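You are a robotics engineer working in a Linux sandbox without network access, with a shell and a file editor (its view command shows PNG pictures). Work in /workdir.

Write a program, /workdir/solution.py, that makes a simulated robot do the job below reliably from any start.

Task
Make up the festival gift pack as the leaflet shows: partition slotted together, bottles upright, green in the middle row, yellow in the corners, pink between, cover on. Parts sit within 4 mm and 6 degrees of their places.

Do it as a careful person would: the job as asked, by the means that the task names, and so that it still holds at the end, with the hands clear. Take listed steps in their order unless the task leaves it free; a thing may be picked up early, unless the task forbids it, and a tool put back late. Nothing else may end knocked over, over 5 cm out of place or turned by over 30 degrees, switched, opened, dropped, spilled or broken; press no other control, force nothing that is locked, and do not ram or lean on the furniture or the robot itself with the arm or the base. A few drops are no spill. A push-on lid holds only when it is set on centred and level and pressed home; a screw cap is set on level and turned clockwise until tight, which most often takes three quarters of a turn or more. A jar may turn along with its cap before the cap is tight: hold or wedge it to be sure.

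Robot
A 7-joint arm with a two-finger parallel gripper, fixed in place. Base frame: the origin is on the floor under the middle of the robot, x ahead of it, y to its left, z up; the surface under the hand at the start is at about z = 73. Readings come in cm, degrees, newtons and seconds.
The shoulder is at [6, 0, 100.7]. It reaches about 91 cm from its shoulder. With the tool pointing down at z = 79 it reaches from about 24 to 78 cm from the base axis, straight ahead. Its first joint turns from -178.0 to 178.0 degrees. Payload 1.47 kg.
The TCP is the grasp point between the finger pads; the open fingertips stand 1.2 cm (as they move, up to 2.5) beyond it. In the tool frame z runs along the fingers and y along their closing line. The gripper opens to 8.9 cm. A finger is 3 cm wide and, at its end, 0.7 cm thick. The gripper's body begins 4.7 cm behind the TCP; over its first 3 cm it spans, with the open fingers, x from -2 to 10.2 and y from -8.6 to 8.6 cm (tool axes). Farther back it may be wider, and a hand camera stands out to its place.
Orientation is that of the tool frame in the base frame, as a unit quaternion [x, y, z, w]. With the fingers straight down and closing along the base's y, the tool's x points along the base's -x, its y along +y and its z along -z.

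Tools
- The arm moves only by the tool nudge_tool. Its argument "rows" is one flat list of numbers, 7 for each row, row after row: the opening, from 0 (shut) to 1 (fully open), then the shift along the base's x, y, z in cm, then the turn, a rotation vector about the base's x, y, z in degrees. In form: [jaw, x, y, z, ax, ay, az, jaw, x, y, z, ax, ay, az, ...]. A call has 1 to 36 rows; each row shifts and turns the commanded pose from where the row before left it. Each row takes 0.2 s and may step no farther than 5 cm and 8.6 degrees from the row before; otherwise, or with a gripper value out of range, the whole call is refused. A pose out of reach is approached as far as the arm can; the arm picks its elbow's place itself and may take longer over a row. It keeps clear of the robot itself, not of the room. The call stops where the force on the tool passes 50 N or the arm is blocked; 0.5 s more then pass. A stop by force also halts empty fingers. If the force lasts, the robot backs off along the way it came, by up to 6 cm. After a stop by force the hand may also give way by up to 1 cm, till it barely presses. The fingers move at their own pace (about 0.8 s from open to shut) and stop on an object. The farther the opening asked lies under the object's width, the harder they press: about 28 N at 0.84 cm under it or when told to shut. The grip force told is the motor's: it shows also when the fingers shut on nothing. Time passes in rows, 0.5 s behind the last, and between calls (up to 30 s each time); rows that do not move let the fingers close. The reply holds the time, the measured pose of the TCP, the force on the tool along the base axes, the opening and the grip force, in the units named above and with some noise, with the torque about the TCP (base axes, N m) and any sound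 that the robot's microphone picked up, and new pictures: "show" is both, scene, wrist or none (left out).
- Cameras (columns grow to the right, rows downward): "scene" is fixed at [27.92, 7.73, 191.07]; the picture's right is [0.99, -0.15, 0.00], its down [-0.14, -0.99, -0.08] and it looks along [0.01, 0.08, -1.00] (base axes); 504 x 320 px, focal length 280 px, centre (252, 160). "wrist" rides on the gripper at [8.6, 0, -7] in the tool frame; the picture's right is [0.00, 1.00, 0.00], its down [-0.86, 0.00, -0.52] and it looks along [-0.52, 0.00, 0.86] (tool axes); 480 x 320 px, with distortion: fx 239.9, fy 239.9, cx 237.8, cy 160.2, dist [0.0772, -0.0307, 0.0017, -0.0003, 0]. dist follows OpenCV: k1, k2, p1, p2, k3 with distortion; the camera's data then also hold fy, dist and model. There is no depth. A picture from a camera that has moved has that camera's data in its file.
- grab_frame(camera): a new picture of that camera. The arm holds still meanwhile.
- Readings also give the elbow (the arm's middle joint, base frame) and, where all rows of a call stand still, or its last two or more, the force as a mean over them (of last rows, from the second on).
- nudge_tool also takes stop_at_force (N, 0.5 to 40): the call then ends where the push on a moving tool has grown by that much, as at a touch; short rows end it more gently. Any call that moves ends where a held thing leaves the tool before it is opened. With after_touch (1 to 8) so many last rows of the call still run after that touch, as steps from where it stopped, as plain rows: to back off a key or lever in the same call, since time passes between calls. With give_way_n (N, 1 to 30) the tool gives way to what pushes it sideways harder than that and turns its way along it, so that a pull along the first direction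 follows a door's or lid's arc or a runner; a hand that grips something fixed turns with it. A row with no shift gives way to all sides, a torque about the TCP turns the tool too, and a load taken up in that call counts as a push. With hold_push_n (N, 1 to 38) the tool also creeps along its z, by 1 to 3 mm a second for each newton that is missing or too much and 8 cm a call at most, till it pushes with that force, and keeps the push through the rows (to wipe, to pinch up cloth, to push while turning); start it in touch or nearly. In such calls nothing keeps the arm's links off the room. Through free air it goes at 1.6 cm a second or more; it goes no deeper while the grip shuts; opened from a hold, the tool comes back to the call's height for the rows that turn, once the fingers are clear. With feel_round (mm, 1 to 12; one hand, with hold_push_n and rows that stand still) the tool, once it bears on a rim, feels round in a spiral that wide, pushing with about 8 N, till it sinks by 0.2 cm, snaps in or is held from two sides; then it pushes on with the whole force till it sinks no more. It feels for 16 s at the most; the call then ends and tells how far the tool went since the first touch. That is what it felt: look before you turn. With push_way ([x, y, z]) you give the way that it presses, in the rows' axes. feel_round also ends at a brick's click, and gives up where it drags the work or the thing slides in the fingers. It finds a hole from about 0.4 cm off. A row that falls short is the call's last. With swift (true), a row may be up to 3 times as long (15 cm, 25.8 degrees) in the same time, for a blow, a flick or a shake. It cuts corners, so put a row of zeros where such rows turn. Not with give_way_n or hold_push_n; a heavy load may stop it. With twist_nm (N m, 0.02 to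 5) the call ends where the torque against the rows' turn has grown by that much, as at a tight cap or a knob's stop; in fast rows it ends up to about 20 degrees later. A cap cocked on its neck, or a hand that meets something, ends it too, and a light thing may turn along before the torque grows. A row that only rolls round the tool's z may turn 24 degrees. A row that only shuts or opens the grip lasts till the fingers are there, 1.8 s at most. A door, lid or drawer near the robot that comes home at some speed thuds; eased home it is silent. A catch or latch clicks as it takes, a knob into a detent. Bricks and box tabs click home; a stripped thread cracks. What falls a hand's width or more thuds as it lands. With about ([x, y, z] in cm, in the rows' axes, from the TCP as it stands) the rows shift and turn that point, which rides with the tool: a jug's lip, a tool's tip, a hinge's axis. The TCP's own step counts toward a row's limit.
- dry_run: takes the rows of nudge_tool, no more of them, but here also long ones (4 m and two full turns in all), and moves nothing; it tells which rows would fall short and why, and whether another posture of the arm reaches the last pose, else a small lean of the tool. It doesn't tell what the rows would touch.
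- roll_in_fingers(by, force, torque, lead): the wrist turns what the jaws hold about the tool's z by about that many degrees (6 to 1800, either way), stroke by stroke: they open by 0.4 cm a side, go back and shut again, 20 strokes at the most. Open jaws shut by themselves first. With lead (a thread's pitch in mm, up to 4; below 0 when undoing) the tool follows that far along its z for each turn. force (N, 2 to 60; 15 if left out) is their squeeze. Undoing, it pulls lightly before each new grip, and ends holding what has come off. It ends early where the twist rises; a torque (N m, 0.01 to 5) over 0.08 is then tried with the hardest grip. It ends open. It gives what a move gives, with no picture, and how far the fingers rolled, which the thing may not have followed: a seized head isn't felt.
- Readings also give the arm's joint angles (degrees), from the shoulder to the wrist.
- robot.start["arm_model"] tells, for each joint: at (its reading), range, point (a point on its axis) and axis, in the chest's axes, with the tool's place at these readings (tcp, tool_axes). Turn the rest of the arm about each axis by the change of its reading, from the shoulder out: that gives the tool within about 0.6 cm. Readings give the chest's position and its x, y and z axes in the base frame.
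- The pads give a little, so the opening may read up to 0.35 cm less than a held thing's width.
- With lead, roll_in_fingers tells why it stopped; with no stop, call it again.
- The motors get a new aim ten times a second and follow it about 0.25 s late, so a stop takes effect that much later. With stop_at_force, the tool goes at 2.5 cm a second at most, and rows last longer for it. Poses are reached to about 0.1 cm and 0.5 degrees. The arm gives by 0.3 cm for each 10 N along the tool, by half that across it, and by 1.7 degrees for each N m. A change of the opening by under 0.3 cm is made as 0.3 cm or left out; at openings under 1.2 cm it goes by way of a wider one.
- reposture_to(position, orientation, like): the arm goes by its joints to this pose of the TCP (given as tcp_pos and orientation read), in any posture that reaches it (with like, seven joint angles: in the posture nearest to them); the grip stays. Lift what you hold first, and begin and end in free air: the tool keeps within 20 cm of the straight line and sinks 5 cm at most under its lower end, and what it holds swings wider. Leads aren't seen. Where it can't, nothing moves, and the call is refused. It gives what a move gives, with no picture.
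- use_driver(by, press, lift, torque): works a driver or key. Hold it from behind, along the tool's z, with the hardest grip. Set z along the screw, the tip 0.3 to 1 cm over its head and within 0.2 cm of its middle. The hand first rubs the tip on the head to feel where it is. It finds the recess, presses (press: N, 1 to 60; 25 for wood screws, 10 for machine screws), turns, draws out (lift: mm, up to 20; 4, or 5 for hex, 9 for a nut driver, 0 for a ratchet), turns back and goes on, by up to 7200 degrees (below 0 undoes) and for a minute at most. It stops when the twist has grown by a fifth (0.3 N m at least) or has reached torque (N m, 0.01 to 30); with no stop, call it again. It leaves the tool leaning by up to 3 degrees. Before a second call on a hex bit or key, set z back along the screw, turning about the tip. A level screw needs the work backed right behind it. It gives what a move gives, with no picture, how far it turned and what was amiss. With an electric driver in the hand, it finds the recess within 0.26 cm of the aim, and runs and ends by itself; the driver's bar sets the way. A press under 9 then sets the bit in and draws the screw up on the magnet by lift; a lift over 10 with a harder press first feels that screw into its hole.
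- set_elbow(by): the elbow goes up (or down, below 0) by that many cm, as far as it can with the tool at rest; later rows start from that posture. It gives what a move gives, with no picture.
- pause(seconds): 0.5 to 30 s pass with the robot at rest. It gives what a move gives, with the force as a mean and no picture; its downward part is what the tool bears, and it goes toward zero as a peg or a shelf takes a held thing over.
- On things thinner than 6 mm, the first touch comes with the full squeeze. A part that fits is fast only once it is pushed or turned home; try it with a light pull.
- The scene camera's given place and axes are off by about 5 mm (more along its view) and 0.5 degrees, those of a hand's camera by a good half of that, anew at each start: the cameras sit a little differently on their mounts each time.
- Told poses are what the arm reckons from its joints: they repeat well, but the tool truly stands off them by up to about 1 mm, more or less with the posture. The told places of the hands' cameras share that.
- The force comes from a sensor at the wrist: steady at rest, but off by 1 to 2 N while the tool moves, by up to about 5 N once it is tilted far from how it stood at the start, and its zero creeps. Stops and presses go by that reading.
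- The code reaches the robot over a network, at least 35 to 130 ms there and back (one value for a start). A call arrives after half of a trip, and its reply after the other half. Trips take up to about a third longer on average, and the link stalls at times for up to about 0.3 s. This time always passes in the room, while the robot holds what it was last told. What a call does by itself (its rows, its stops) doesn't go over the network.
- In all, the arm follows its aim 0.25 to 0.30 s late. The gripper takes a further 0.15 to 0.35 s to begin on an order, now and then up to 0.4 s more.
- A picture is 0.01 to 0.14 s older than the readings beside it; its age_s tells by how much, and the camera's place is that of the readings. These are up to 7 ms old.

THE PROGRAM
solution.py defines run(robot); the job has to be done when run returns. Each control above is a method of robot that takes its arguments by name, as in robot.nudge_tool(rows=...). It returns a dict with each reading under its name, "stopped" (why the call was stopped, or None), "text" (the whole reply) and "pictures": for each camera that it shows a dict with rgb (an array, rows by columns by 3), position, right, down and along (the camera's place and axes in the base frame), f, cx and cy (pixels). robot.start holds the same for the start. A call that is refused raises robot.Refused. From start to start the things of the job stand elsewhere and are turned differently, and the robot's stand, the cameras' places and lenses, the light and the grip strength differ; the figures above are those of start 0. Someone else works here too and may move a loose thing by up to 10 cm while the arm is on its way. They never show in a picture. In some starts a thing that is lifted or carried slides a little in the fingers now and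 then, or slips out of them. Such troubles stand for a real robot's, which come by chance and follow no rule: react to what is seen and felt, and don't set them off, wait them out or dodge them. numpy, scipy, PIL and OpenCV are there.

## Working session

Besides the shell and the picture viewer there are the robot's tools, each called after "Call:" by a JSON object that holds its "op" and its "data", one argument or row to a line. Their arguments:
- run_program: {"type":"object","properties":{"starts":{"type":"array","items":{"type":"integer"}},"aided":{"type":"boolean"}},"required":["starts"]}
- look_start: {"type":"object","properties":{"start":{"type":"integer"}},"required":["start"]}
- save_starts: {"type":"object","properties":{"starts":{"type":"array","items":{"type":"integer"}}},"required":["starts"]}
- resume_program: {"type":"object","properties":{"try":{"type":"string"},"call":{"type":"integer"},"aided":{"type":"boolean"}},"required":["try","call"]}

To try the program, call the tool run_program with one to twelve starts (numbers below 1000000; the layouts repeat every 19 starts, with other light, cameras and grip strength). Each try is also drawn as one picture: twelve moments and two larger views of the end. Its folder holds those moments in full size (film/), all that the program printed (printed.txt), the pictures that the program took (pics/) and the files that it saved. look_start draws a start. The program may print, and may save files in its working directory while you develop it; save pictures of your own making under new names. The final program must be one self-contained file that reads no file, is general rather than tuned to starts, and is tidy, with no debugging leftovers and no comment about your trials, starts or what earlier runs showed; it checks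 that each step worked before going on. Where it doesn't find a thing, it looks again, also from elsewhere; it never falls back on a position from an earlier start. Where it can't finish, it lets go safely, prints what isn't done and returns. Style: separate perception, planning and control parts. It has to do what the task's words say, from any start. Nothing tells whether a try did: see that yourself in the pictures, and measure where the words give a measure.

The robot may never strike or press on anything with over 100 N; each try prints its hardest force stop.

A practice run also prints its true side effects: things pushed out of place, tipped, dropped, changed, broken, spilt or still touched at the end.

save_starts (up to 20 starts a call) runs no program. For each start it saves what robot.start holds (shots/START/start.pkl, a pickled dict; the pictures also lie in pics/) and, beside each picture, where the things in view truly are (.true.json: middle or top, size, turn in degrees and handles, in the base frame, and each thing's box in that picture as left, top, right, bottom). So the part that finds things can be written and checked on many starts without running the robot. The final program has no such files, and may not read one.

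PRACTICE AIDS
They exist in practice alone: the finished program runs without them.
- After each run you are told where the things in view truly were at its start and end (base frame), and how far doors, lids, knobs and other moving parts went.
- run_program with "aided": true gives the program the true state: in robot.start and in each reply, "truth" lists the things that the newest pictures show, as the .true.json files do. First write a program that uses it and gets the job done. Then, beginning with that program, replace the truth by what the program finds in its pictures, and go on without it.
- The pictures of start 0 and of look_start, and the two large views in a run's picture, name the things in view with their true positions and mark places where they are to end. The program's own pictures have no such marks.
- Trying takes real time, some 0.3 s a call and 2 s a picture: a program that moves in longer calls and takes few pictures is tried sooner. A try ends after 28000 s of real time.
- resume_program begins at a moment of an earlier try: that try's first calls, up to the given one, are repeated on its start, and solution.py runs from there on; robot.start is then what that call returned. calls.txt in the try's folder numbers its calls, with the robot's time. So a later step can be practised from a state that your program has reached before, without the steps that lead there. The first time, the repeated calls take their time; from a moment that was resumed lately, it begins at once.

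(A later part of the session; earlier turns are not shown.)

```bash
cd /workdir && cp -r src src_v4b && wc -l src/*.py && ls && cat build.sh
```

```text
   170 src/a_head.py
    65 src/b_bottle.py
   545 src/b_see.py
   185 src/b_stray.py
   517 src/c_plan.py
   898 src/d_ctl.py
     8 src/x_bot.py
    18 src/x_cov.py
     9 src/x_exp.py
    34 src/y_drop.py
    38 src/z_dev.py
  2487 total
L.py
build.sh
cl.py
crop.py
dbg.py
e1.py
e2.py
e3.py
e4.py
e5.py
e_tmp.py
ed.py
endcheck.py
final.py
g1.py
g2.py
g3.py
lg.py
lg2.sh
mont.py
moved.py
moves.py
p1.py
per.py
pics
proto.py
rep.py
replay.py
runs
sheet.py
shots
show.py
solution.py
src
src_v1
src_v2
src_v3a
src_v3b
src_v3c
src_v3pre
src_v4a
src_v4b
start0
states
t0.py
t1.py
t2.py
t20.py
t21.py
t22.py
t23.py
t24.py
t25.py
t26.py
t27.py
t28.py
t29.py
t3.py
t30.py
t31.py
t32.py
t33.py
t34.py
t4.py
t40.py
t41.py
t42.py
t5.py
t50.py
t51.py
t52.py
t53.py
t54.py
t55.py
t56.py
t57.py
t58.py
t6.py
t60.py
t61.py
t62.py
t63.py
t64.py
t65.py
t66.py
t67.py
t7.py
t70.py
t71.py
t72.py
t73.py
t8.py
t80.py
t81.py
t82.py
t83.py
t84.py
t9.py
v
x0.npy
x1.npy
xlib.py
#!/bin/bash
# dev build: solution.py with logging.  "./build.sh final": the clean program.  "./build.sh drop SEED [extra.py]": drops parts on purpose
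cd /workdir; cat src/a_head.py src/b_see.py src/b_stray.py src/b_bottle.py src/c_plan.py src/d_ctl.py > /tmp/all.py
grep -v '^ *note(' /tmp/all.py > final.py
(cat /tmp/all.py; printf '\n\ndef note(*words):\n    pass\n') > per.py
if [ "$1" = final ]; then cp final.py solution.py
elif [ "$1" = drop ]; then (cat /tmp/all.py src/y_drop.py $3; echo "SEED = $2"; cat src/z_dev.py) > solution.py
else cat /tmp/all.py src/z_dev.py > solution.py; fi
python -c "import solution, final, per"
```

```bash
cd /workdir && cat src/a_head.py src/b_see.py
```

```text
"""Makes up the festival gift pack: partition, twelve bottles, cover.

Lengths are in cm, angles in degrees, forces in N. A pose is a 4 x 4 matrix in
the base frame. A part's own frame sits in the middle of its top face, with x
along its length and z up.
"""
import contextlib
import functools
import itertools
import math
from dataclasses import dataclass, replace

import cv2
import numpy as np
from scipy.ndimage import gaussian_filter1d, map_coordinates
from scipy.optimize import least_squares
from scipy.spatial.transform import Rotation

# =============================================================================
# The parts and the hand
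# =============================================================================
TABLE_Z = 73.0                  # first guess; the base gives the true height
BOARD = 0.8                     # thickness of the boards that the parts wait on
BOARD_HALF = (13.0, 15.0)       # of the board with the rack and the cover
RACK_ON_BOARD = 9.4             # from its middle, toward the table's edge
COMB = 1.5                      # height of the rack's teeth

BASE_HEIGHT = 6.0               # the base's frame is level with its gold lip
BASE_DEPTH = 5.2
LIP_HALF = (10.45, 7.8)
LIP_SECTION = np.array([[0, 0], [0, -1.0], [0.3, 0], [0.6, -0.45], [0.6, -1.0]])
LEDGE_DEPTH = 1.0               # the cover stands on the ledge round the lip
PITCH = 5.3                     # from cell to cell

STRIP_COUNT = 5
STRIP_HEIGHT = 6.0
STRIP_THICKNESS = 0.3
STRIP_SPACING = 2.3             # in the rack
STRIP_TOPS = {                  # the stretches of each strip's upper edge
    'long': [(-10.25, -5.8), (-4.8, -0.5), (0.5, 4.8), (5.8, 10.25)],
    'short': [(-7.55, 7.55)],
}
STRIP_LENGTH = {'long': 20.7, 'short': 15.4}
STRIP_SLOTS = {                 # their middles, along the strip and up from its centre
    'long': [(-PITCH, 1.5), (0, 1.5), (PITCH, 1.5)],
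    'short': [(-PITCH / 2, -1.5), (PITCH / 2, -1.5)],
}

BOTTLES_PER_COLOUR = 4
BOTTLE_HEIGHT = 12.4
BOTTLE_RADIUS = 2.25
CAP_HEIGHT = 1.8
CAP_RADIUS = 1.41               # at the rim of its top
CAP_ROUNDING = 0.1              # how far that rim lies under the top
BOTTLE_PROFILE = ([0, CAP_HEIGHT, 2.2, 5.0, BOTTLE_HEIGHT], [1.5, 1.5, 1.3, BOTTLE_RADIUS, BOTTLE_RADIUS])
LABEL = (6.2, 10.2)             # from and to which depth under the top it reaches
COLOURS = ('green', 'pink', 'yellow')

COVER_HEIGHT = 9.0
COVER_HALF = (11.45, 8.8)
RIBBON_HALF_WIDTH = 1.1
KNOB_RADIUS = 1.85
KNOB_HEIGHT = 2.5

FULL_GAP = 8.88
FINGER_HALF_WIDTH = 1.5
FINGER_PROFILE = ([0, 0.85, 0.9, 4.3, 7.1],             # distances from its tip,
                  [0.75, 0.75, 1.42, 1.42, 4.4],        # its thickness there
                  [FINGER_HALF_WIDTH] * 2 + [1.0] * 3)  # and half its width
FINGERTIP = 2.45                # how far nearly shut fingers reach beyond the TCP


# =============================================================================
# Geometry
# =============================================================================
def frame(position=(0, 0, 0), yaw=0.0, turn=None):
    """The pose at a position, turned by yaw about z or by a Rotation."""
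    pose = np.eye(4)
    if turn is None:
        turn = Rotation.from_euler('z', yaw, degrees=True)
    pose[:3, :3] = turn.as_matrix()
    pose[:3, 3] = position
    return pose


def small_move(six):
    """The pose for a shift and a rotation vector."""
    return frame(six[:3], turn=Rotation.from_rotvec(six[3:], degrees=True))


def small_moves(sixes):
    """The poses for an array of shifts and rotation vectors."""
    poses = np.tile(np.eye(4), (len(sixes), 1, 1))
    poses[:, :3, :3] = Rotation.from_rotvec(sixes[:, 3:], degrees=True).as_matrix()
    poses[:, :3, 3] = sixes[:, :3]
    return poses


def rolled(angle):
    """The turn about x."""
    return small_move((0, 0, 0, angle, 0, 0))


def shifted(pose, shift):
    """The pose moved along the base's axes."""
    return frame(shift) @ pose


def raised(pose, height):
    return shifted(pose, (0, 0, height))


def inverse(pose):
    return np.linalg.inv(pose)


def transform(pose, points):
    return np.asarray(points, float) @ pose[:3, :3].T + pose[:3, 3]


def rotation_of(pose):
    return Rotation.from_matrix(pose[:3, :3])


def yaw_of(pose):
    """The yaw, taken from the y axis so that a lean about y doesn't change it."""
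    return math.degrees(math.atan2(-pose[0, 1], pose[1, 1]))


def yaw_along(pose):
    """The yaw, taken from the x axis so that a roll about x doesn't change it."""
    return math.degrees(math.atan2(pose[1, 0], pose[0, 0]))


def tilt_of(pose):
    return math.degrees(math.acos(min(1.0, abs(pose[2, 2]))))


def roll_of(pose):
    """How far a pose is turned about its own x axis."""
    return math.degrees(math.atan2(pose[2, 1], pose[2, 2]))


def wrap(angle, period=360.0):
    return (angle + period / 2) % period - period / 2


def normalised(vectors):
    return vectors / (np.linalg.norm(vectors, axis=-1, keepdims=True) + 1e-9)


def unit(angle):
    """The level unit vector at an angle from x."""
    return np.array([math.cos(math.radians(angle)), math.sin(math.radians(angle)), 0.0])


def nearest_way_round(pose, yaw):
    """The pose of a part whose two ends are alike, named so that its yaw is nearest to the one given."""
    return pose @ frame(yaw=180 * round(wrap(yaw - yaw_of(pose)) / 180))


def levelled(pose):
    return frame(pose[:3, 3], yaw_along(pose))


def apart(a, b):
    """The level distance between two poses."""
    return float(np.linalg.norm(a[:2, 3] - b[:2, 3]))


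# =============================================================================
# Perception: the wrist camera
# =============================================================================
def tool_pose(reply):
    return frame(reply['tcp_pos'], turn=Rotation.from_quat(reply['orientation']))


def camera_axes(picture):
    return Rotation.from_matrix(np.column_stack([picture[k] for k in ('right', 'down', 'along')]))


def past_bottles(eye, points, bottles):
    """Which lines of sight miss all of the bottles."""
    depths = np.linspace(0, BOTTLE_HEIGHT, 14)
    radii = np.interp(depths, *BOTTLE_PROFILE) + 0.2
    rays = points - eye
    clear = np.ones(len(points), bool)
    for bottle in bottles:
        axis = transform(bottle, np.outer(-depths, [0, 0, 1]))
        share = (axis[:, 2, None] - eye[2]) / np.minimum(rays[:, 2], -0.01)
        miss = np.linalg.norm(eye[:2] + share[..., None] * rays[:, :2] - axis[:, None, :2], axis=2)
        clear &= ~((miss < radii[:, None]) & (share > 0) & (share < 1.02)).any(0)
    return clear


def past_ribbon(eye, points, cover):
    """Which lines of sight miss the ribbon and the knob on the cover's top."""
    eye, points = transform(inverse(cover), eye), transform(inverse(cover), points)
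    hits = np.abs(eye[:2] + (points - eye)[:, :2] * eye[2] / np.maximum(eye[2] - points[:, 2:], 0.01))
    return (hits.min(1) > RIBBON_HALF_WIDTH + 0.15) & (np.hypot(*hits.T) > KNOB_RADIUS + 1.0)


class Camera:
    """The wrist camera: its lens, its seat on the hand and its colour balance."""

    def __init__(self, reply):
        picture = reply['pictures']['wrist']
        self.height, self.width = picture['rgb'].shape[:2]
        self.focal = np.array([picture['f'], picture.get('fy', picture['f'])], float)
        self.centre = np.array([picture['cx'], picture['cy']], float) - 0.5
        self.distortion = np.array(picture.get('dist', np.zeros(5)), float)
        self.told_mount = inverse(tool_pose(reply)) @ frame(picture['position'], turn=camera_axes(picture))
        self.correction = np.zeros(6)
        self.gain = np.ones(3)
        self.balance([picture['rgb']])

    @property
    def mount(self):
        return self.told_mount @ small_move(self.correction)

    def balance(self, images):
        """Sets the gains so that the room's greys come out as an even 0.5."""
        pixels = np.vstack([cv2.blur(image, (5, 5))[::4, ::4].reshape(-1, 3) for image in images]).astype(float)
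        pixels = pixels[pixels.sum(1) >= np.median(pixels.sum(1))] + 1
        tint = np.log(pixels / pixels.mean(1, keepdims=True))
        off_grey = np.abs(tint - np.median(tint, 0)).sum(1)
        self.gain = 0.5 / np.median(pixels[off_grey <= np.median(off_grey)], 0)

    def pixels(self, points):
        """Where points, given in the camera's frame, fall in the picture."""
        depth = np.maximum(points[..., 2], 1e-3)
        x, y = np.clip(points[..., 0] / depth, -1.4, 1.4), np.clip(points[..., 1] / depth, -1.1, 1.1)
        k1, k2, p1, p2, k3 = self.distortion
        r2 = x * x + y * y
        radial = 1 + r2 * (k1 + r2 * (k2 + r2 * k3))
        bent = np.stack([x * radial + 2 * p1 * x * y + p2 * (r2 + 2 * x * x),
                         y * radial + p1 * (r2 + 2 * y * y) + 2 * p2 * x * y], -1)
        return bent * self.focal + self.centre


class View:
    """One wrist picture with the pose that it was taken from."""

    def __init__(self, camera, reply):
        picture = reply['pictures']['wrist']
        self.camera = camera
        self.raw = picture['rgb']
        self.gap = reply['finger_gap']
        self.tool = frame(reply['tcp_pos'], turn=camera_axes(picture) * rotation_of(camera.told_mount).inv())
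        self.bottles = []       # poses of the bottles that may be in the line of sight
        self.cover = None       # pose of the cover, if the view goes through it

    @property
    def rgb(self):
        return (self.raw * self.camera.gain).astype(np.float32)

    @property
    def eye(self):
        return self.tool @ self.camera.mount

    def project(self, points):
        return self.camera.pixels(transform(inverse(self.eye), points))

    def rays(self, pixels):
        """The lines of sight through pixels, in the base's axes."""
        camera = self.camera
        flat = cv2.undistortPoints(((pixels - camera.centre) / camera.focal).reshape(-1, 1, 2), np.eye(3), camera.distortion)
        return np.insert(flat.reshape(pixels.shape), 2, 1, axis=-1) @ self.eye[:3, :3].T

    def clear_pixels(self):
        """The mask of the pixels that show the room and not the fingers."""
        mask = np.zeros(self.raw.shape[:2], np.uint8)
        mask[2:-2, 2:-2] = 1
        inner = self.gap / 2 - 0.15
        tip = np.interp(self.gap, [4.0, FULL_GAP], [FINGERTIP, 1.2]) + 0.15
        to_camera = inverse(self.camera.mount)
        for side in (1, -1):
            for levels in (((tip, 1.1), (tip - 3.5, 1.7)), ((tip - 3.5, 1.9), (-5.0, 4.5))):
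                corners = [(x, side * y, z) for z, thick in levels for x in (-1.7, 1.7) for y in (inner, inner + thick)]
                hull = cv2.convexHull(self.camera.pixels(transform(to_camera, corners)).astype(np.int32))
                cv2.fillConvexPoly(mask, hull, 0)
        return mask

    def sees(self, points):
        """Which points are in the picture and hidden by nothing that is known."""
        uv = self.project(points)
        seen = map_coordinates(self.clear_pixels(), [uv[:, 1], uv[:, 0]], order=0) > 0
        seen &= past_bottles(self.eye[:3, 3], points, self.bottles)
        if self.cover is not None:
            seen &= past_ribbon(self.eye[:3, 3], points, self.cover)
        return seen

    def plan(self, plane, half, step):
        """The picture laid out on a plane's x-y rectangle, and the mask of what it covers."""
        xs, ys = (np.arange(-round(h / step), round(h / step) + 1) * step for h in half)
        grid = np.stack([*np.meshgrid(xs, ys), np.zeros((len(ys), len(xs)))], -1)
        u, v = np.moveaxis(self.project(transform(plane, grid)).astype(np.float32), -1, 0)
        image = cv2.remap(self.rgb, u, v, cv2.INTER_LINEAR, borderMode=cv2.BORDER_REPLICATE)
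        return image, cv2.remap(self.clear_pixels(), u, v, cv2.INTER_NEAREST) > 0

    def footprint(self, z):
        """A level plane and half sizes that take in most of what the picture shows at a height."""
        eye = self.eye
        height = eye[2, 3] - z
        rays = np.array([[x, y, 1] for x in (-1, 1) for y in (-0.67, 0.67)]) @ eye[:3, :3].T
        plane = frame((*eye[:2, 3], z), yaw_of(self.tool))
        corners = (rays * height / np.maximum(-rays[:, 2:], 0.6)) @ plane[:3, :3]
        low, high = corners.min(0)[:2], corners.max(0)[:2]
        return plane @ frame((*(low + high) / 2, 0)), (high - low) / 2


# =============================================================================
# Perception: fitting a part's outline to the edges in the pictures
# =============================================================================
def brightness(rgb):
    return rgb.mean(-1)


def goldness(rgb):
    return rgb[..., 1] - rgb[..., 2]


def yellowness(rgb):
    return (rgb[..., 0] + rgb[..., 1]) / 2 - rgb[..., 2]


@dataclass
class Edges:
    """Points on a part's outline, with the outward normal and the tangent at each."""
    points: np.ndarray
    normals: np.ndarray
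    tangents: np.ndarray

    @staticmethod
    def level(rows):
        points, normals = (np.array(column, float) for column in zip(*rows))
        return Edges(points, normals, np.cross(normals, [0, 0, 1]))

    def only(self, chosen):
        return Edges(self.points[chosen], self.normals[chosen], self.tangents[chosen])


@dataclass
class BaseShape:
    """Both outlines of the gold lip, as far as the packed bottles leave them in sight."""
    bottles: list

    @staticmethod
    def feature(rgb):
        return goldness(rgb)

    def edges(self, eye):
        rows = []
        for side in range(4):
            out, along = unit(90 * side), unit(90 * side + 90)
            half, length = LIP_HALF[side % 2], LIP_HALF[1 - side % 2]
            section = LIP_SECTION + [half, 0]
            slopes = (section[:, 0] - eye @ out) / (eye[2] - section[:, 1])
            for (reach, z), sign in ((section[slopes.argmax()], 1), (section[slopes.argmin()], -1)):
                for t in np.arange(-length + 0.7, length - 0.6, 0.5):
                    at_rib = side % 2 == 0 and abs(abs(t) - PITCH / 2) < 1.3
                    if not (at_rib and sign < 0):
                        rows.append((out * reach + along * t + [0, 0, z], out * sign))
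        edges = Edges.level(rows)
        return edges.only(past_bottles(eye, edges.points, self.bottles))


class CoverShape:
    """The ribbon's cross on the cover's top."""

    @staticmethod
    def feature(rgb):
        return yellowness(rgb)

    @staticmethod
    def edges(eye):
        rows = []
        for arm in range(4):
            out, across = unit(90 * arm), unit(90 * arm + 90)
            for t in np.arange(3.0, COVER_HALF[arm % 2] - 0.4, 0.4):
                rows += [(out * t + across * side * RIBBON_HALF_WIDTH, across * side) for side in (1, -1)]
            if eye @ out < COVER_HALF[arm % 2] - 1.0:
                rows += [(out * COVER_HALF[arm % 2] + across * t, out) for t in (-0.6, -0.2, 0.2, 0.6)]
        return Edges.level(rows)


@dataclass
class StripShape:
    """The bright upper edge of a strip."""
    kind: str

    @staticmethod
    def feature(rgb):
        return brightness(rgb)

    def edges(self, eye):
        rows = []
        for start, end in STRIP_TOPS[self.kind]:
            for x in np.arange(start + 0.3, end - 0.2, 0.4):
                rows += [((x, side * STRIP_THICKNESS / 2, 0), (0, side, 0)) for side in (1, -1)]
            for y in (-0.05, 0, 0.05):
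                rows += [((start, y, 0), (-1, 0, 0)), ((end, y, 0), (1, 0, 0))]
        return Edges.level(rows)


@dataclass
class CapShape:
    """The rim of a cap's top, or those of several caps."""
    centres: tuple = ((0, 0, 0),)

    @staticmethod
    def feature(rgb):
        return rgb

    def edges(self, eye):
        return Edges.level([(centre + CAP_RADIUS * unit(angle) - [0, 0, CAP_ROUNDING], unit(angle))
                            for centre in self.centres for angle in range(0, 360, 6)])


@dataclass
class Trace:
    """Where a picture shows the edges that a pose predicts."""
    view: View
    sought: Edges               # in the part's frame
    found: Edges
    pixels: np.ndarray
    across: np.ndarray          # unit normals in the picture

    def errors(self, pose):
        return ((self.view.project(transform(pose, self.found.points)) - self.pixels) * self.across).sum(1)


def sample(image, uv):
    """A grey or colour image's values between its pixels."""
    if image.ndim == 3:
        return np.stack([sample(channel, uv) for channel in np.moveaxis(image, -1, 0)], -1)
    return map_coordinates(image, [uv[..., 1], uv[..., 0]], order=1, mode='nearest')


def trace(view, shape, pose, reach):
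    """Seeks, within reach of each outline point, where the shape's feature falls off or its own colour ends."""
    eye = view.eye[:3, 3]
    edges = shape.edges(transform(inverse(pose), eye))
    edges = edges.only(view.sees(transform(pose, edges.points)))
    points = edges.points
    if not len(points):
        return Trace(view, edges, edges, np.zeros((0, 2)), np.zeros((0, 2)))
    uv, ahead, outside = (view.project(transform(pose, points + 0.05 * d)) for d in (0, edges.tangents, edges.normals))
    across = (ahead - uv)[:, ::-1] * [1, -1]
    across *= np.sign(((outside - uv) * across).sum(1))[:, None] / (np.linalg.norm(across, axis=1)[:, None] + 1e-9)
    limit = np.maximum(1.5, reach * view.camera.focal[0] / np.linalg.norm(transform(pose, points) - eye, axis=1))
    steps = np.arange(-limit.max() - 2.5, limit.max() + 2.6, 0.25)
    line = uv[:, None] + steps[None, :, None] * across[:, None]
    feature = shape.feature(view.rgb)
    beside = across[:, None, ::-1] * [0.7, -0.7]
    profile = np.mean([sample(feature, line + k * beside) for k in (-1, 0, 1)], 0)
    if profile.ndim == 3:
        inside = profile[:, :4].mean(1, keepdims=True)
        change = np.linalg.norm(profile - inside, axis=2) / (np.linalg.norm(inside, axis=2) + 0.05)
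        profile = -0.5 * np.tanh(change / 0.5)
    fall = -4 * gaussian_filter1d(profile, 2.5, axis=1, order=1)
    best = np.where(np.abs(steps) <= limit[:, None], fall, -1).argmax(1)
    before, peak, after = (fall[np.arange(len(best)), best + k] for k in (-1, 0, 1))
    found = (peak > 0.008) & (peak >= before) & (peak >= after)
    offset = steps[best] + 0.125 * (before - after) / np.minimum(before - 2 * peak + after, -1e-9)
    return Trace(view, edges, edges.only(found), (uv + offset[:, None] * across)[found], across[found])


@dataclass
class Fit:
    """A fitted pose and how well the pictures bear it out."""
    pose: np.ndarray
    support: float              # the share of the outline in sight that lies on an edge, in x or y, whichever is worse
    matches: int
    doubt: np.ndarray           # the standard error of each of the six coordinates

    def holds(self, support=0.55, matches=25):
        return self.support > support and self.matches > matches


def fit(views, shape, pose, slack, reaches=(0.6, 0.3, 0.15)):
    """Moves a pose onto the edges; slack tells how free each of its own six coordinates is."""
    slack = np.array(slack, float)
    free = slack > 0
    move = np.zeros(6)

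    def moved(values):
        move[free] = values
        return pose @ small_move(move)

    def errors(values):
        return np.hstack([t.errors(moved(values)) for t in traces] + [0.3 * values / slack[free]])

    values = np.zeros(free.sum())
    for reach in reaches:
        traces = [trace(view, shape, moved(values), reach) for view in views]
        result = least_squares(errors, values, loss='cauchy', f_scale=max(0.5, 2.5 * reach), x_scale=slack[free])
        values = result.x
    matched = np.vstack([t.found.normals for t in traces])[np.abs(result.fun[:-len(values)]) < 0.9, :2]
    sought = np.vstack([t.sought.normals for t in traces])[:, :2]
    support = ((matched ** 2).sum(0) + 1) / ((sought ** 2).sum(0) + 1)
    doubt = np.zeros(6)
    doubt[free] = 0.5 * np.sqrt(np.diag(np.linalg.inv(result.jac.T @ result.jac + np.diag(0.25 / slack[free] ** 2))))
    return Fit(moved(values), support[free[:2]].min(), len(matched), doubt)


def calibrate(camera, views, base):
    """Finds the camera's true seat, and the base's pose, from views all round the empty base."""
    shape = BaseShape([])

    def apply(values):
        camera.correction = values[:6]
        return base @ frame(values[6:9], values[9])

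    def errors(values):
        pose = apply(values)
        return np.hstack([t.errors(pose) for t in traces] + [0.75 * values[:6]])

    values = np.r_[camera.correction, np.zeros(4)]
    own = [fit([view], shape, base, (1, 1, 1, 0.5, 0.5, 2), (1.0, 0.5, 0.25)) for view in views]
    traces = [trace(view, shape, f.pose, 0.15) for view, f in zip(views, own) if f.support > 0.5]
    for scale in (3.0, 0.5):
        values = least_squares(errors, values, loss='cauchy', f_scale=scale).x
    return fit(views, shape, apply(values), (1, 1, 1, 0, 0, 2), (0.15,))


# =============================================================================
# Perception: finding the parts
# =============================================================================
def top_hat(image, size):
    """What stands out as narrower than size pixels."""
    kernel = cv2.getStructuringElement(cv2.MORPH_ELLIPSE, (int(size) | 1, int(size) | 1))
    return cv2.morphologyEx(image, cv2.MORPH_TOPHAT, kernel)


def stencil(pattern, radius, step, yaw):
    """A matched filter, turned by yaw, for a pattern that gives (weight, region) pairs over x and y."""
    ticks = np.arange(-round(radius / step), round(radius / step) + 1) * step
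    u, v = np.meshgrid(ticks, ticks)
    c, s = unit(yaw)[:2]
    return sum(weight * region / region.sum() for weight, region in pattern(c * u + s * v, c * v - s * u))


def match(image, plane, step, pattern, radius, yaws, count=1, spacing=3.0):
    """The best places of a pattern in a plan, as (score, pose), best first."""
    scores = np.array([cv2.filter2D(image, -1, stencil(pattern, radius, step, yaw), borderType=cv2.BORDER_CONSTANT)
                       for yaw in yaws])
    best, turn = scores.max(0), scores.argmax(0)
    return [(score, plane @ frame((x, y, 0), yaws[turn[row, column]]))
            for score, x, y, row, column in peaks(best, step, count, spacing)]


def peaks(score, step, count, spacing):
    """The highest points of a score map, as (score, x, y, row, column)."""
    score, found = score.astype(np.float32), []
    for _ in range(count):
        _, value, _, (column, row) = cv2.minMaxLoc(score)
        found.append((value, (column - score.shape[1] // 2) * step, (row - score.shape[0] // 2) * step, row, column))
        cv2.circle(score, (column, row), round(spacing / step), -1.0, -1)
    return found


def lip_pattern(x, y):
    outside = np.maximum(np.abs(x) - LIP_HALF[0], np.abs(y) - LIP_HALF[1]) - 0.3
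    return [(1, np.abs(outside) < 0.35), (-1, np.abs(np.abs(outside) - 1.1) < 0.3)]


def ribbon_pattern(x, y):
    x, y = np.abs(x), np.abs(y)
    off = np.minimum(x, y)
    within = (x < COVER_HALF[0]) & (y < COVER_HALF[1])
    beyond = ~within & (x < COVER_HALF[0] + 2.5) & (y < COVER_HALF[1] + 2.5) & (off < RIBBON_HALF_WIDTH)
    return [(1, within & (off < RIBBON_HALF_WIDTH)), (-0.8, within & (off > 1.4) & (off < 2.4)), (-0.2, beyond)]


def rack_pattern(x, y):
    off = np.abs(wrap(y, STRIP_SPACING))
    within = (np.abs(x) < 7.5) & (np.abs(y) < 2.5 * STRIP_SPACING)
    return [(1, within & (off < 0.25)), (-1, within & (off > 0.55))]


def strip_pattern(kind):
    end = STRIP_TOPS[kind][-1][1]

    def pattern(x, y):
        on_top = np.any([(x > low) & (x < high) for low, high in STRIP_TOPS[kind]], 0)
        on_line = np.abs(y) < STRIP_THICKNESS / 2
        beside = on_top & (np.abs(np.abs(y) - 0.5) < 0.15)
        past = [(-0.6, on_line & (side * x > end + 0.3) & (side * x < end + 2.0)) for side in (1, -1)]
        return [(1, on_line & on_top), (-1, beside)] + past
    return pattern


def find_base(view, z, yaw=0.0, bottles=()):
    """The base anywhere in a view, its lip at about height z and its ends nearest to yaw, or None."""
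    step = 0.3
    plane, half = view.footprint(z)
    image, known = view.plan(plane, half, step)
    red, green, blue = np.moveaxis(cv2.GaussianBlur(image, (0, 0), 1.0), -1, 0)
    maroon = cv2.dilate(((red > 1.35 * green) & (blue > 0.85 * green)).astype(np.uint8), np.ones((7, 7), np.uint8))
    lip = np.clip(top_hat(goldness(image), 1.6 / step) / 0.12, 0, 1) * maroon * known
    for score, pose in match(lip, plane, step, lip_pattern, 15.0, np.arange(0, 180, 3.0), count=2):
        if score > 0.12:
            found = fit([view], BaseShape(bottles), nearest_way_round(pose, yaw), (1, 1, 0.5, 0, 0, 3), (0.8, 0.4, 0.15))
            if found.holds(matches=50) and found.doubt[:2].max() < 0.05:
                return found
    return None


def find_cover(view, z):
    """The cover anywhere in a view, its top at about height z, or None."""
    step = 0.3
    plane, half = view.footprint(z)
    image, known = view.plan(plane, half, step)
    ribbon = np.clip(top_hat(goldness(image), 4.0 / step) / 0.15, 0, 1) * known
    for score, pose in match(ribbon, plane, step, ribbon_pattern, 14.5, np.arange(0, 180, 3.0), count=2):
        if score > 0.25:
            fits = [fit([view], CoverShape, pose @ frame(yaw=turn), (1, 1, 0.5, 0, 0, 3), (0.8, 0.4, 0.15))
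                    for turn in (0, 90)]
            found = max(fits, key=lambda f: f.support)
            if found.holds(0.65, 70):
                return found
    return None


def strip_ridges(image, known, step):
    """How much each point of a plan looks like the narrow tan edge of a strip."""
    red, green, blue = np.moveaxis(cv2.GaussianBlur(image, (0, 0), 0.1 / step), -1, 0)
    tan = (red > 1.12 * blue) & (green > 1.03 * blue) & (red > green) & (red < 1.5 * green)
    grey = (red < 1.1 * blue) & (red > 0.25)
    return np.clip(top_hat(brightness(image) * np.where(grey, 0.5, 1).astype(np.float32), 0.9 / step) / 0.12, 0, 1) * tan * known


def find_rack(view, z):
    """The pose of the middle of the row of strips in a view, as (score, pose), or None."""
    step = 0.2
    plane, half = view.footprint(z)
    ridges = strip_ridges(*view.plan(plane, half, step), step)
    (score, pose), = match(ridges, plane, step, rack_pattern, 9.6, np.arange(0, 180, 3.0))
    return (score, pose) if score > 0.5 else None


def find_strips(view, near, half, turn):
    """The standing strips round a pose, turned from it by up to turn, as (kind, pose)."""
    step = 0.1
    ridges = strip_ridges(*view.plan(near, np.add(half, 12.5), step), step)
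    yaws = np.arange(-turn, turn + 0.1, 1.5)
    guesses = [(score, kind, pose) for kind in STRIP_TOPS
               for score, pose in match(ridges, near, step, strip_pattern(kind), 12.5, yaws, count=12, spacing=1.5)]
    strips = []
    for score, kind, pose in sorted(guesses, key=lambda guess: -guess[0]):
        offsets = [transform(inverse(other), pose[:3, 3]) for _, other in strips]
        if score > 0.3 and not any(abs(y) < 0.9 and abs(x) < 15 for x, y, _ in offsets):
            strips.append((kind, pose))
    return strips


def colour_masks(rgb):
    """Where an image has each of the bottles' colours, in the order of COLOURS."""
    red, green, blue = np.moveaxis(rgb, -1, 0)
    return np.array([(green > 1.2 * red) & (green > 1.1 * blue),
                     (red > 1.3 * green) & (blue > 1.1 * green),
                     (green > 1.85 * blue) & (red > green) & (red < 1.5 * green)]) & (rgb.max(-1) > 0.12)


def cap_scores(view, plane, half, step):
    """For each point of a plan, how well a plain disc of a cap's size fits there: a map for each colour."""
    image, known = view.plan(plane, half, step)
    image = cv2.GaussianBlur(image, (0, 0), 0.08 / step)
    size = round(1.4 / step) | 1
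    middle = cv2.blur(image, (size, size))
    level = np.linalg.norm(middle, axis=-1) + 0.05

    def difference(offset):
        shift = np.float32([[1, 0, -offset[0] / step], [0, 1, -offset[1] / step]])
        there = cv2.warpAffine(image, shift, known.shape[::-1], borderMode=cv2.BORDER_REPLICATE)
        return np.linalg.norm(there - middle, axis=-1) / level

    def evidence(out):
        inside, outside = difference(out * (CAP_RADIUS - 0.42)), difference(out * (CAP_RADIUS + 0.33))
        return np.clip(outside / 0.15, 0, 1) - np.clip(inside / 0.2 - 0.4, 0, 1)

    whole = cv2.erode(known.astype(np.uint8), np.ones((2 * size, 2 * size), np.uint8))
    return np.mean([evidence(unit(angle)) for angle in range(0, 360, 20)], 0) * whole * colour_masks(middle)


def find_caps(views, plane, half):
    """The caps near a plane's height, as (colour, Fit). Of several views, at least two have to show each."""
    step = 0.15
    maps = [cap_scores(view, plane, half, step) for view in views]
    slack = (1, 1, 0.5 if len(views) > 1 else 0, 0, 0, 0)
    caps = []
    for colour, scores in zip(COLOURS, zip(*maps)):
        widened = [(cv2.dilate(score, np.ones((5, 5), np.uint8)) + score) / 2 for score in scores]
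        for score, x, y, _, _ in peaks(np.sort(widened, 0)[-2:].min(0), step, 8, 2.5):
            if score > 0.6:
                found = fit(views, CapShape(), plane @ frame((x, y, 0)), slack, (0.3, 0.15))
                if found.holds():
                    caps.append((colour, found))
    return caps


def fit_cap(views, guess):
    """The best fit of one cap, from starts all round a guess."""
    starts = [guess] + [shifted(guess, 0.5 * unit(angle)) for angle in range(0, 360, 60)]
    return max((fit(views, CapShape(), start, (0.5, 0.5, 0.5, 0, 0, 0), (0.4, 0.2, 0.1)) for start in starts),
               key=lambda found: found.support)


def colour_at(view, pose):
    """Which of the bottles' colours a view shows at a pose, or None."""
    masks = colour_masks(view.plan(pose, (0.6, 0.6), 0.15)[0].mean((0, 1)))
    return COLOURS[masks.argmax()] if masks.any() else None
```

```bash
cd /workdir && cat src/b_stray.py src/b_bottle.py
```

```text
# =============================================================================
# Perception: finding a strip that has fallen, whichever way it lies
# =============================================================================
class Patches:
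    """A view's colours, and how much each of its pixels looks like the stuff that is sought."""

    def __init__(self, view, stuff):
        image = cv2.GaussianBlur(view.rgb, (0, 0), 0.7)
        self.view, self.eye = view, view.eye[:3, 3]
        self.layers = np.dstack([np.log(image + 0.03), stuff(image), view.clear_pixels()]).astype(np.float32)

    def at(self, points):
        """The colour at each point of a table of points, how like the stuff it is, and whether it is in sight."""
        parts = np.array_split(self.view.project(points).astype(np.float32), len(points) // 30000 + 1)
        values = np.vstack([cv2.remap(self.layers, uv, None, cv2.INTER_LINEAR) for uv in parts])
        return values[..., :3], values[..., 3] * values[..., 4], values[..., 4]


def polish(scores, pose, depth, spread, margins):
    """The best pose near a guess, by a random search about a point at a depth in the part that narrows down."""
    middle, random = frame((0, 0, -depth)), np.random.default_rng(0)
    mean, spread = np.zeros(6), np.diag(spread) ** 2
    for margin in np.linspace(*margins, 8):
        moves = random.multivariate_normal(mean, spread, 250)
        best = moves[np.argsort(scores(pose @ middle @ small_moves(moves) @ inverse(middle), margin))[-20:]]
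        mean, spread = best.mean(0), 0.3 * spread + 0.8 * np.cov(best.T)
    return pose @ middle @ small_move(mean) @ inverse(middle)


def likeness(colour, other, scale=0.4):
    return 1 / (1 + ((colour - other) ** 2).sum(-1) / scale ** 2)


def like_card(image):
    red, green, blue = np.moveaxis(cv2.blur(image, (3, 3)) + 0.01, -1, 0)
    return np.clip(1.8 - np.hypot((green / red - 0.865) / 0.04, (blue / red - 0.67) / 0.09), 0, 1)


class CardMap(Patches):
    """Where a view shows the strips' card."""

    def __init__(self, view):
        super().__init__(view, like_card)

    def borders(self, inside, outside, own=None):
        """For pairs of points, how clearly the first is on card, of a strip's own colour, and the second off it."""
        (colour, card, _), (other, _, seen) = self.at(inside), self.at(outside)
        return card * seen * (1 - likeness(colour, other, 0.15)) * (1 if own is None else likeness(colour, own))

    def segments(self):
        """The straight edges beside card, as pairs of lines of sight."""
        red, _, blue, _, _ = np.moveaxis(self.layers, -1, 0)
        images = [np.clip(image, 0, 255).astype(np.uint8) for image in (255 + 110 * red, 50 + 300 * (red - blue))]
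        ends = np.vstack([cv2.createLineSegmentDetector().detect(image)[0] for image in images]).reshape(-1, 2, 2)
        near = cv2.dilate(self.layers[..., 3], np.ones((5, 5), np.uint8)) * self.layers[..., 4]
        return self.view.rays(ends[(np.linalg.norm(ends[:, 0] - ends[:, 1], axis=1) > 16) & (sample(near, ends.mean(1)) > 0.5)])


def line_scores(maps, lines):
    """How well the views bear out that card ends at each of some lines in space."""
    along = lines[:, 1] - lines[:, 0]
    points = lines[:, :1] + np.linspace(0.1, 0.9, 6)[:, None] * along[:, None]
    scores = []
    for seen in maps:
        aside = 0.15 * normalised(np.cross(along, lines[:, 0] - seen.eye))[:, None]
        scores.append(np.max([seen.borders(points - side * aside, points + side * aside).mean(1) for side in (1, -1)], 0))
    return np.sort(scores, 0)[1:].mean(0)


def card_lines(maps, table):
    """The straight edges of card over the table, as pairs of points."""
    segments = [seen.segments() for seen in maps]
    planes = np.vstack([np.c_[np.cross(rays[:, 0], rays[:, 1]), -np.cross(rays[:, 0], rays[:, 1]) @ seen.eye]
                        for seen, rays in zip(maps, segments)])
    best = []
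    for seen, rays in ((seen, rays) for seen, own in zip(maps, segments) for rays in own):
        lines = seen.eye - (planes @ np.r_[seen.eye, 1] / (rays @ planes[:, :3].T + 1e-12)).T[..., None] * rays
        along = lines[:, 1] - lines[:, 0]
        length = np.linalg.norm(along, axis=1)
        lines = lines[(np.abs(lines[..., 2] - table - 6) < 6.5).all(1) & (length < 21.5) & (np.abs(along[:, 2]) < 0.6 * length)]
        if len(lines):
            scores = line_scores(maps, lines)
            best.append((scores.max() * np.linalg.norm(rays[0] - rays[1]) ** 0.5, lines[scores.argmax()]))
    kept = []
    for _, line in sorted(best, key=lambda entry: -entry[0]):
        if all(np.linalg.norm(np.cross(line - a, normalised(b - a)), axis=1).max() > 0.45 for a, b in kept):
            kept.append(line)
    return kept[:80]


def strips_along(line, kind, table):
    """All poses of a strip over the table that have the line on one of their long edges."""
    along = normalised(line[1] - line[0])
    across = normalised(np.cross([0, 0, 1], along))
    pose = frame(line.mean(0), turn=Rotation.from_matrix(np.column_stack([along, across, np.cross(along, across)])))
    room = max(0.0, STRIP_LENGTH[kind] - np.linalg.norm(line[1] - line[0])) / 2 + 0.3
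    moves = small_moves(np.array([(x, 0, 0, roll, 0, 0) for x in np.arange(-room, room, 0.35) for roll in range(-120, 121, 12)]))
    poses = np.vstack([pose @ moves, pose @ moves @ frame((0, 0, STRIP_HEIGHT))])
    return poses[np.minimum(poses[:, 2, 3], poses[:, 2, 3] - STRIP_HEIGHT * poses[:, 2, 2]) > table - 0.5]


def face_outline(kind):
    """Points round a strip's face with their outward normals, as groups: top, bottom, ends and slots."""
    half, slots = STRIP_LENGTH[kind] / 2, STRIP_SLOTS[kind]
    xs = [x for x in np.linspace(0.8 - half, half - 0.8, 10) if all(abs(x - slot) > 0.6 for slot, _ in slots)]
    groups = [[((x, 0, 3 * side), (0, 0, side)) for x in xs] for side in (1, -1)]
    groups.append([((side * half, 0, z), (side, 0, 0)) for side in (1, -1) for z in (-2, -0.7, 0.7, 2)])
    groups.append([((x - side * 0.23, 0, z + dz), (side, 0, 0)) for x, z in slots for side in (1, -1) for dz in (-0.9, 0, 0.9)])
    return [(np.array(group)[:, 0] - [0, 0, STRIP_HEIGHT / 2], np.array(group)[:, 1]) for group in groups]


def strip_scores(maps, kind, poses, margin):
    """How well the views bear out each pose: a plain face of card that ends within a margin of the outline."""
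    axes, scores = poses[:, :3, :3].transpose(0, 2, 1), []
    outline = face_outline(kind)
    within = np.vstack([outline[0][0] - [0, 0, depth] for depth in (0.7, 2.0, 3.3)])
    for seen in maps:
        facing = np.sign(((seen.eye - poses[:, :3, 3]) * axes[:, 1]).sum(1, keepdims=True))
        face = (poses[:, :3, 3] + facing * axes[:, 1] * STRIP_THICKNESS / 2)[:, None]
        colour, card, _ = seen.at(face + within @ axes)
        own = np.median(colour, 1, keepdims=True)
        groups = [seen.borders(*(face + (points + side * margin * normals) @ axes for side in (-1, 1)), own).mean(1)
                  for points, normals in outline]
        scores.append(np.sqrt(groups).mean(0) ** 2 * (card * likeness(colour, own)).mean(1))
    return np.sort(scores, 0)[-3:].mean(0)


def polish_strip(maps, kind, pose):
    """The best pose of a strip near a guess, as (score, pose)."""
    scores = functools.partial(strip_scores, maps, kind)
    pose = polish(scores, pose, STRIP_HEIGHT / 2, (0.4, 0.4, 0.4, 10, 2.5, 2.5), (0.35, 0.18))
    return scores(pose[None], 0.25)[0], pose


def find_fallen_strips(views, kind, table):
    """The likeliest poses of a strip in several views, as (score, pose), best first."""
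    maps = [CardMap(view) for view in views]
    candidates = []
    for line in card_lines(maps, table):
        poses = strips_along(line, kind, table)
        if len(poses):
            scores = strip_scores(maps, kind, poses, 0.3)
            candidates += [(scores[k], poses[k]) for k in scores.argsort()[-50:]]
    if not candidates:
        return []
    (scores, poses), found = map(np.array, zip(*candidates)), []
    middles = poses[:, :3, 3] - poses[:, :3, 2] * STRIP_HEIGHT / 2
    for _ in range(10):
        best = scores.argmax()
        found.append(polish_strip(maps, kind, poses[best]))
        scores[(np.linalg.norm(middles - middles[best], axis=1) < 1.5) & (poses[:, :3, 2] @ poses[best, :3, 2] > 0.8)] = 0
    return sorted(found, key=lambda entry: -entry[0])


def measure_strip(views, kind, guess):
    """A fallen strip's score and exact pose, or None for the pose. An upright strip shows its upper edge best."""
    score, pose = polish_strip([CardMap(view) for view in views], kind, guess)
    edge = fit(views, StripShape(kind), pose, (0, 0.2, 0.3, 0, 1, 1), (0.3, 0.15))
    note('measured', score, roll_of(pose), transform(pose, (0, 0, -3)), pose, edge)
    if abs(roll_of(pose)) < 60 and edge.holds(0.4 if score > 0.4 else 0.55) and score > 0.15:
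        ends = fit(views, StripShape(kind), edge.pose, (0.3, 0, 0, 0, 0, 0), (0.3, 0.15))
        note('ends', ends, (inverse(edge.pose) @ ends.pose)[0, 3])
        return score, ends.pose if ends.holds() else edge.pose
    return score, pose if score > 0.4 else None


def sort_rack(views, rack):
    """The strips that stand properly in the rack and those that stand askew, each as (kind, pose)."""
    standing, askew = [], []
    for kind, pose in find_strips(views[0], rack, (6, 6), 6):
        found = fit(views, StripShape(kind), pose, (0, 0.3, 0.5, 0, 2, 2), (0.5, 0.3, 0.15))
        note('rack', kind, found)
        level = abs(found.pose[2, 3] - rack[2, 3]) < 0.35 and tilt_of(found.pose) < 2.0
        (standing if found.holds() and level else askew).append((kind, found.pose))
    return standing, askew


def is_another(score, pose, known):
    """Whether a strip is none of those known: no long edge of it lies on an upper edge of theirs, or it clearly leans."""
    if score > 0.45 and abs(roll_of(pose)) > 15:
        return True
    edges = [[(x, 0, z) for x in (-6, 6)] for z in (0, -STRIP_HEIGHT)]
    return not any((np.linalg.norm(transform(inverse(other) @ pose, edges)[..., 1:], axis=2) < 0.5).all(1).any() for other in known)


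# =============================================================================
# Perception: finding a bottle that has fallen, whichever way it lies
# =============================================================================
class BottleMap(Patches):
    """Where a view shows a bottle's colour, but for wide patches and the bottles that are known to stand."""

    def __init__(self, view, colour, standing):
        def stuff(image):
            mask = colour_masks(image)[COLOURS.index(colour)].astype(np.uint8)
            mask = cv2.morphologyEx(mask, cv2.MORPH_CLOSE, np.ones((5, 5), np.uint8))
            for pose, depth in itertools.product(standing, np.arange(0, BOTTLE_HEIGHT, 0.5)):
                ring = [(np.interp(depth, *BOTTLE_PROFILE) + 0.2) * unit(angle) - [0, 0, depth] for angle in range(0, 360, 30)]
                cv2.fillConvexPoly(mask, view.project(transform(pose, ring)).round().astype(np.int32), 0)
            return cv2.GaussianBlur(top_hat(mask, 55).astype(np.float32), (0, 0), 1.0)

        super().__init__(view, stuff)

    def borders(self, points, outward):
        """How clearly the colour ends at some points."""
        (_, inside, _), (_, outside, seen) = self.at(points - outward), self.at(points + outward)
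        return inside * (seen - outside)


def bottle_scores(maps, poses, margin):
    """How well the views bear out each pose: the colour ends within a margin of the outline, and at the label."""
    depths = np.array([0.4, 1.3, 2.9, 4.0, LABEL[0] - 0.8, LABEL[1] + 0.7, BOTTLE_HEIGHT - 0.5, 0, BOTTLE_HEIGHT, np.mean(LABEL)])
    radii = np.interp(depths, *BOTTLE_PROFILE)[:, None]
    axes = poses[:, None, :3, 2]
    centres = poses[:, None, :3, 3] - depths[:, None] * axes
    scores = []
    for seen in maps:
        sight = normalised(centres - seen.eye)
        across = normalised(np.cross(axes, sight))
        toward = np.cross(axes, across)
        along = np.cross(sight, across)
        sides = np.mean([seen.borders(centres + side * radii * across, side * margin * across) for side in (1, -1)], 0)
        rim = radii * toward * np.sign((toward * along).sum(-1, keepdims=True))
        ends = [seen.borders((centres + side * rim)[:, [k]], side * margin * along[:, [k]])[:, 0] for k, side in ((7, 1), (8, -1))]
        _, coloured, in_sight = seen.at((centres + radii * toward)[:, 9:])
        groups = [sides[:, :2].mean(1), sides[:, 2:5].mean(1), sides[:, 5:7].mean(1), *ends, (in_sight - 0.7 * coloured)[:, 0]]
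        scores.append(np.sqrt(np.maximum(groups, 0)).mean(0) ** 2)
    return np.sort(scores, 0)[-round(0.6 * len(maps)):].mean(0)


def polish_bottle(maps, pose):
    """The best pose of a bottle near a guess, as (score, pose)."""
    scores = functools.partial(bottle_scores, maps)
    pose = polish(scores, pose, BOTTLE_HEIGHT / 2, (0.6, 0.6, 0.8, 9, 9, 0), (0.6, 0.25))
    return scores(pose[None], 0.5)[0], pose


def find_fallen_bottle(maps, spot):
    """The likeliest pose of a bottle round a spot on the table, as (score, pose)."""
    grid = spot + np.stack(np.meshgrid(np.arange(-28, 28.0), np.arange(-28, 28.0), np.arange(2, 21.0)), -1).reshape(-1, 3)
    filled = np.sort([seen.at(grid[:, None] + 0.7 * np.vstack([np.eye(3), -np.eye(3)]))[1].mean(1) for seen in maps], 0)[1:].mean(0)
    leans = small_moves(np.array([(0, 0, 0, *tilt * unit(angle)) for tilt in range(0, 121, 12) for angle in range(0, 360, 12)]))
    found = []
    for _ in range(12):
        point = grid[filled.argmax()]
        filled[np.linalg.norm(grid - point, axis=1) < 2.5] = 0
        poses = np.vstack([frame(point) @ leans @ frame((0, 0, depth)) for depth in (1.0, 2.5, 4.0, 5.2, 11.3)])
        found.append(polish_bottle(maps, poses[bottle_scores(maps, poses, 0.8).argmax()]))
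    return polish_bottle(maps, max(found, key=lambda entry: entry[0])[1])
```

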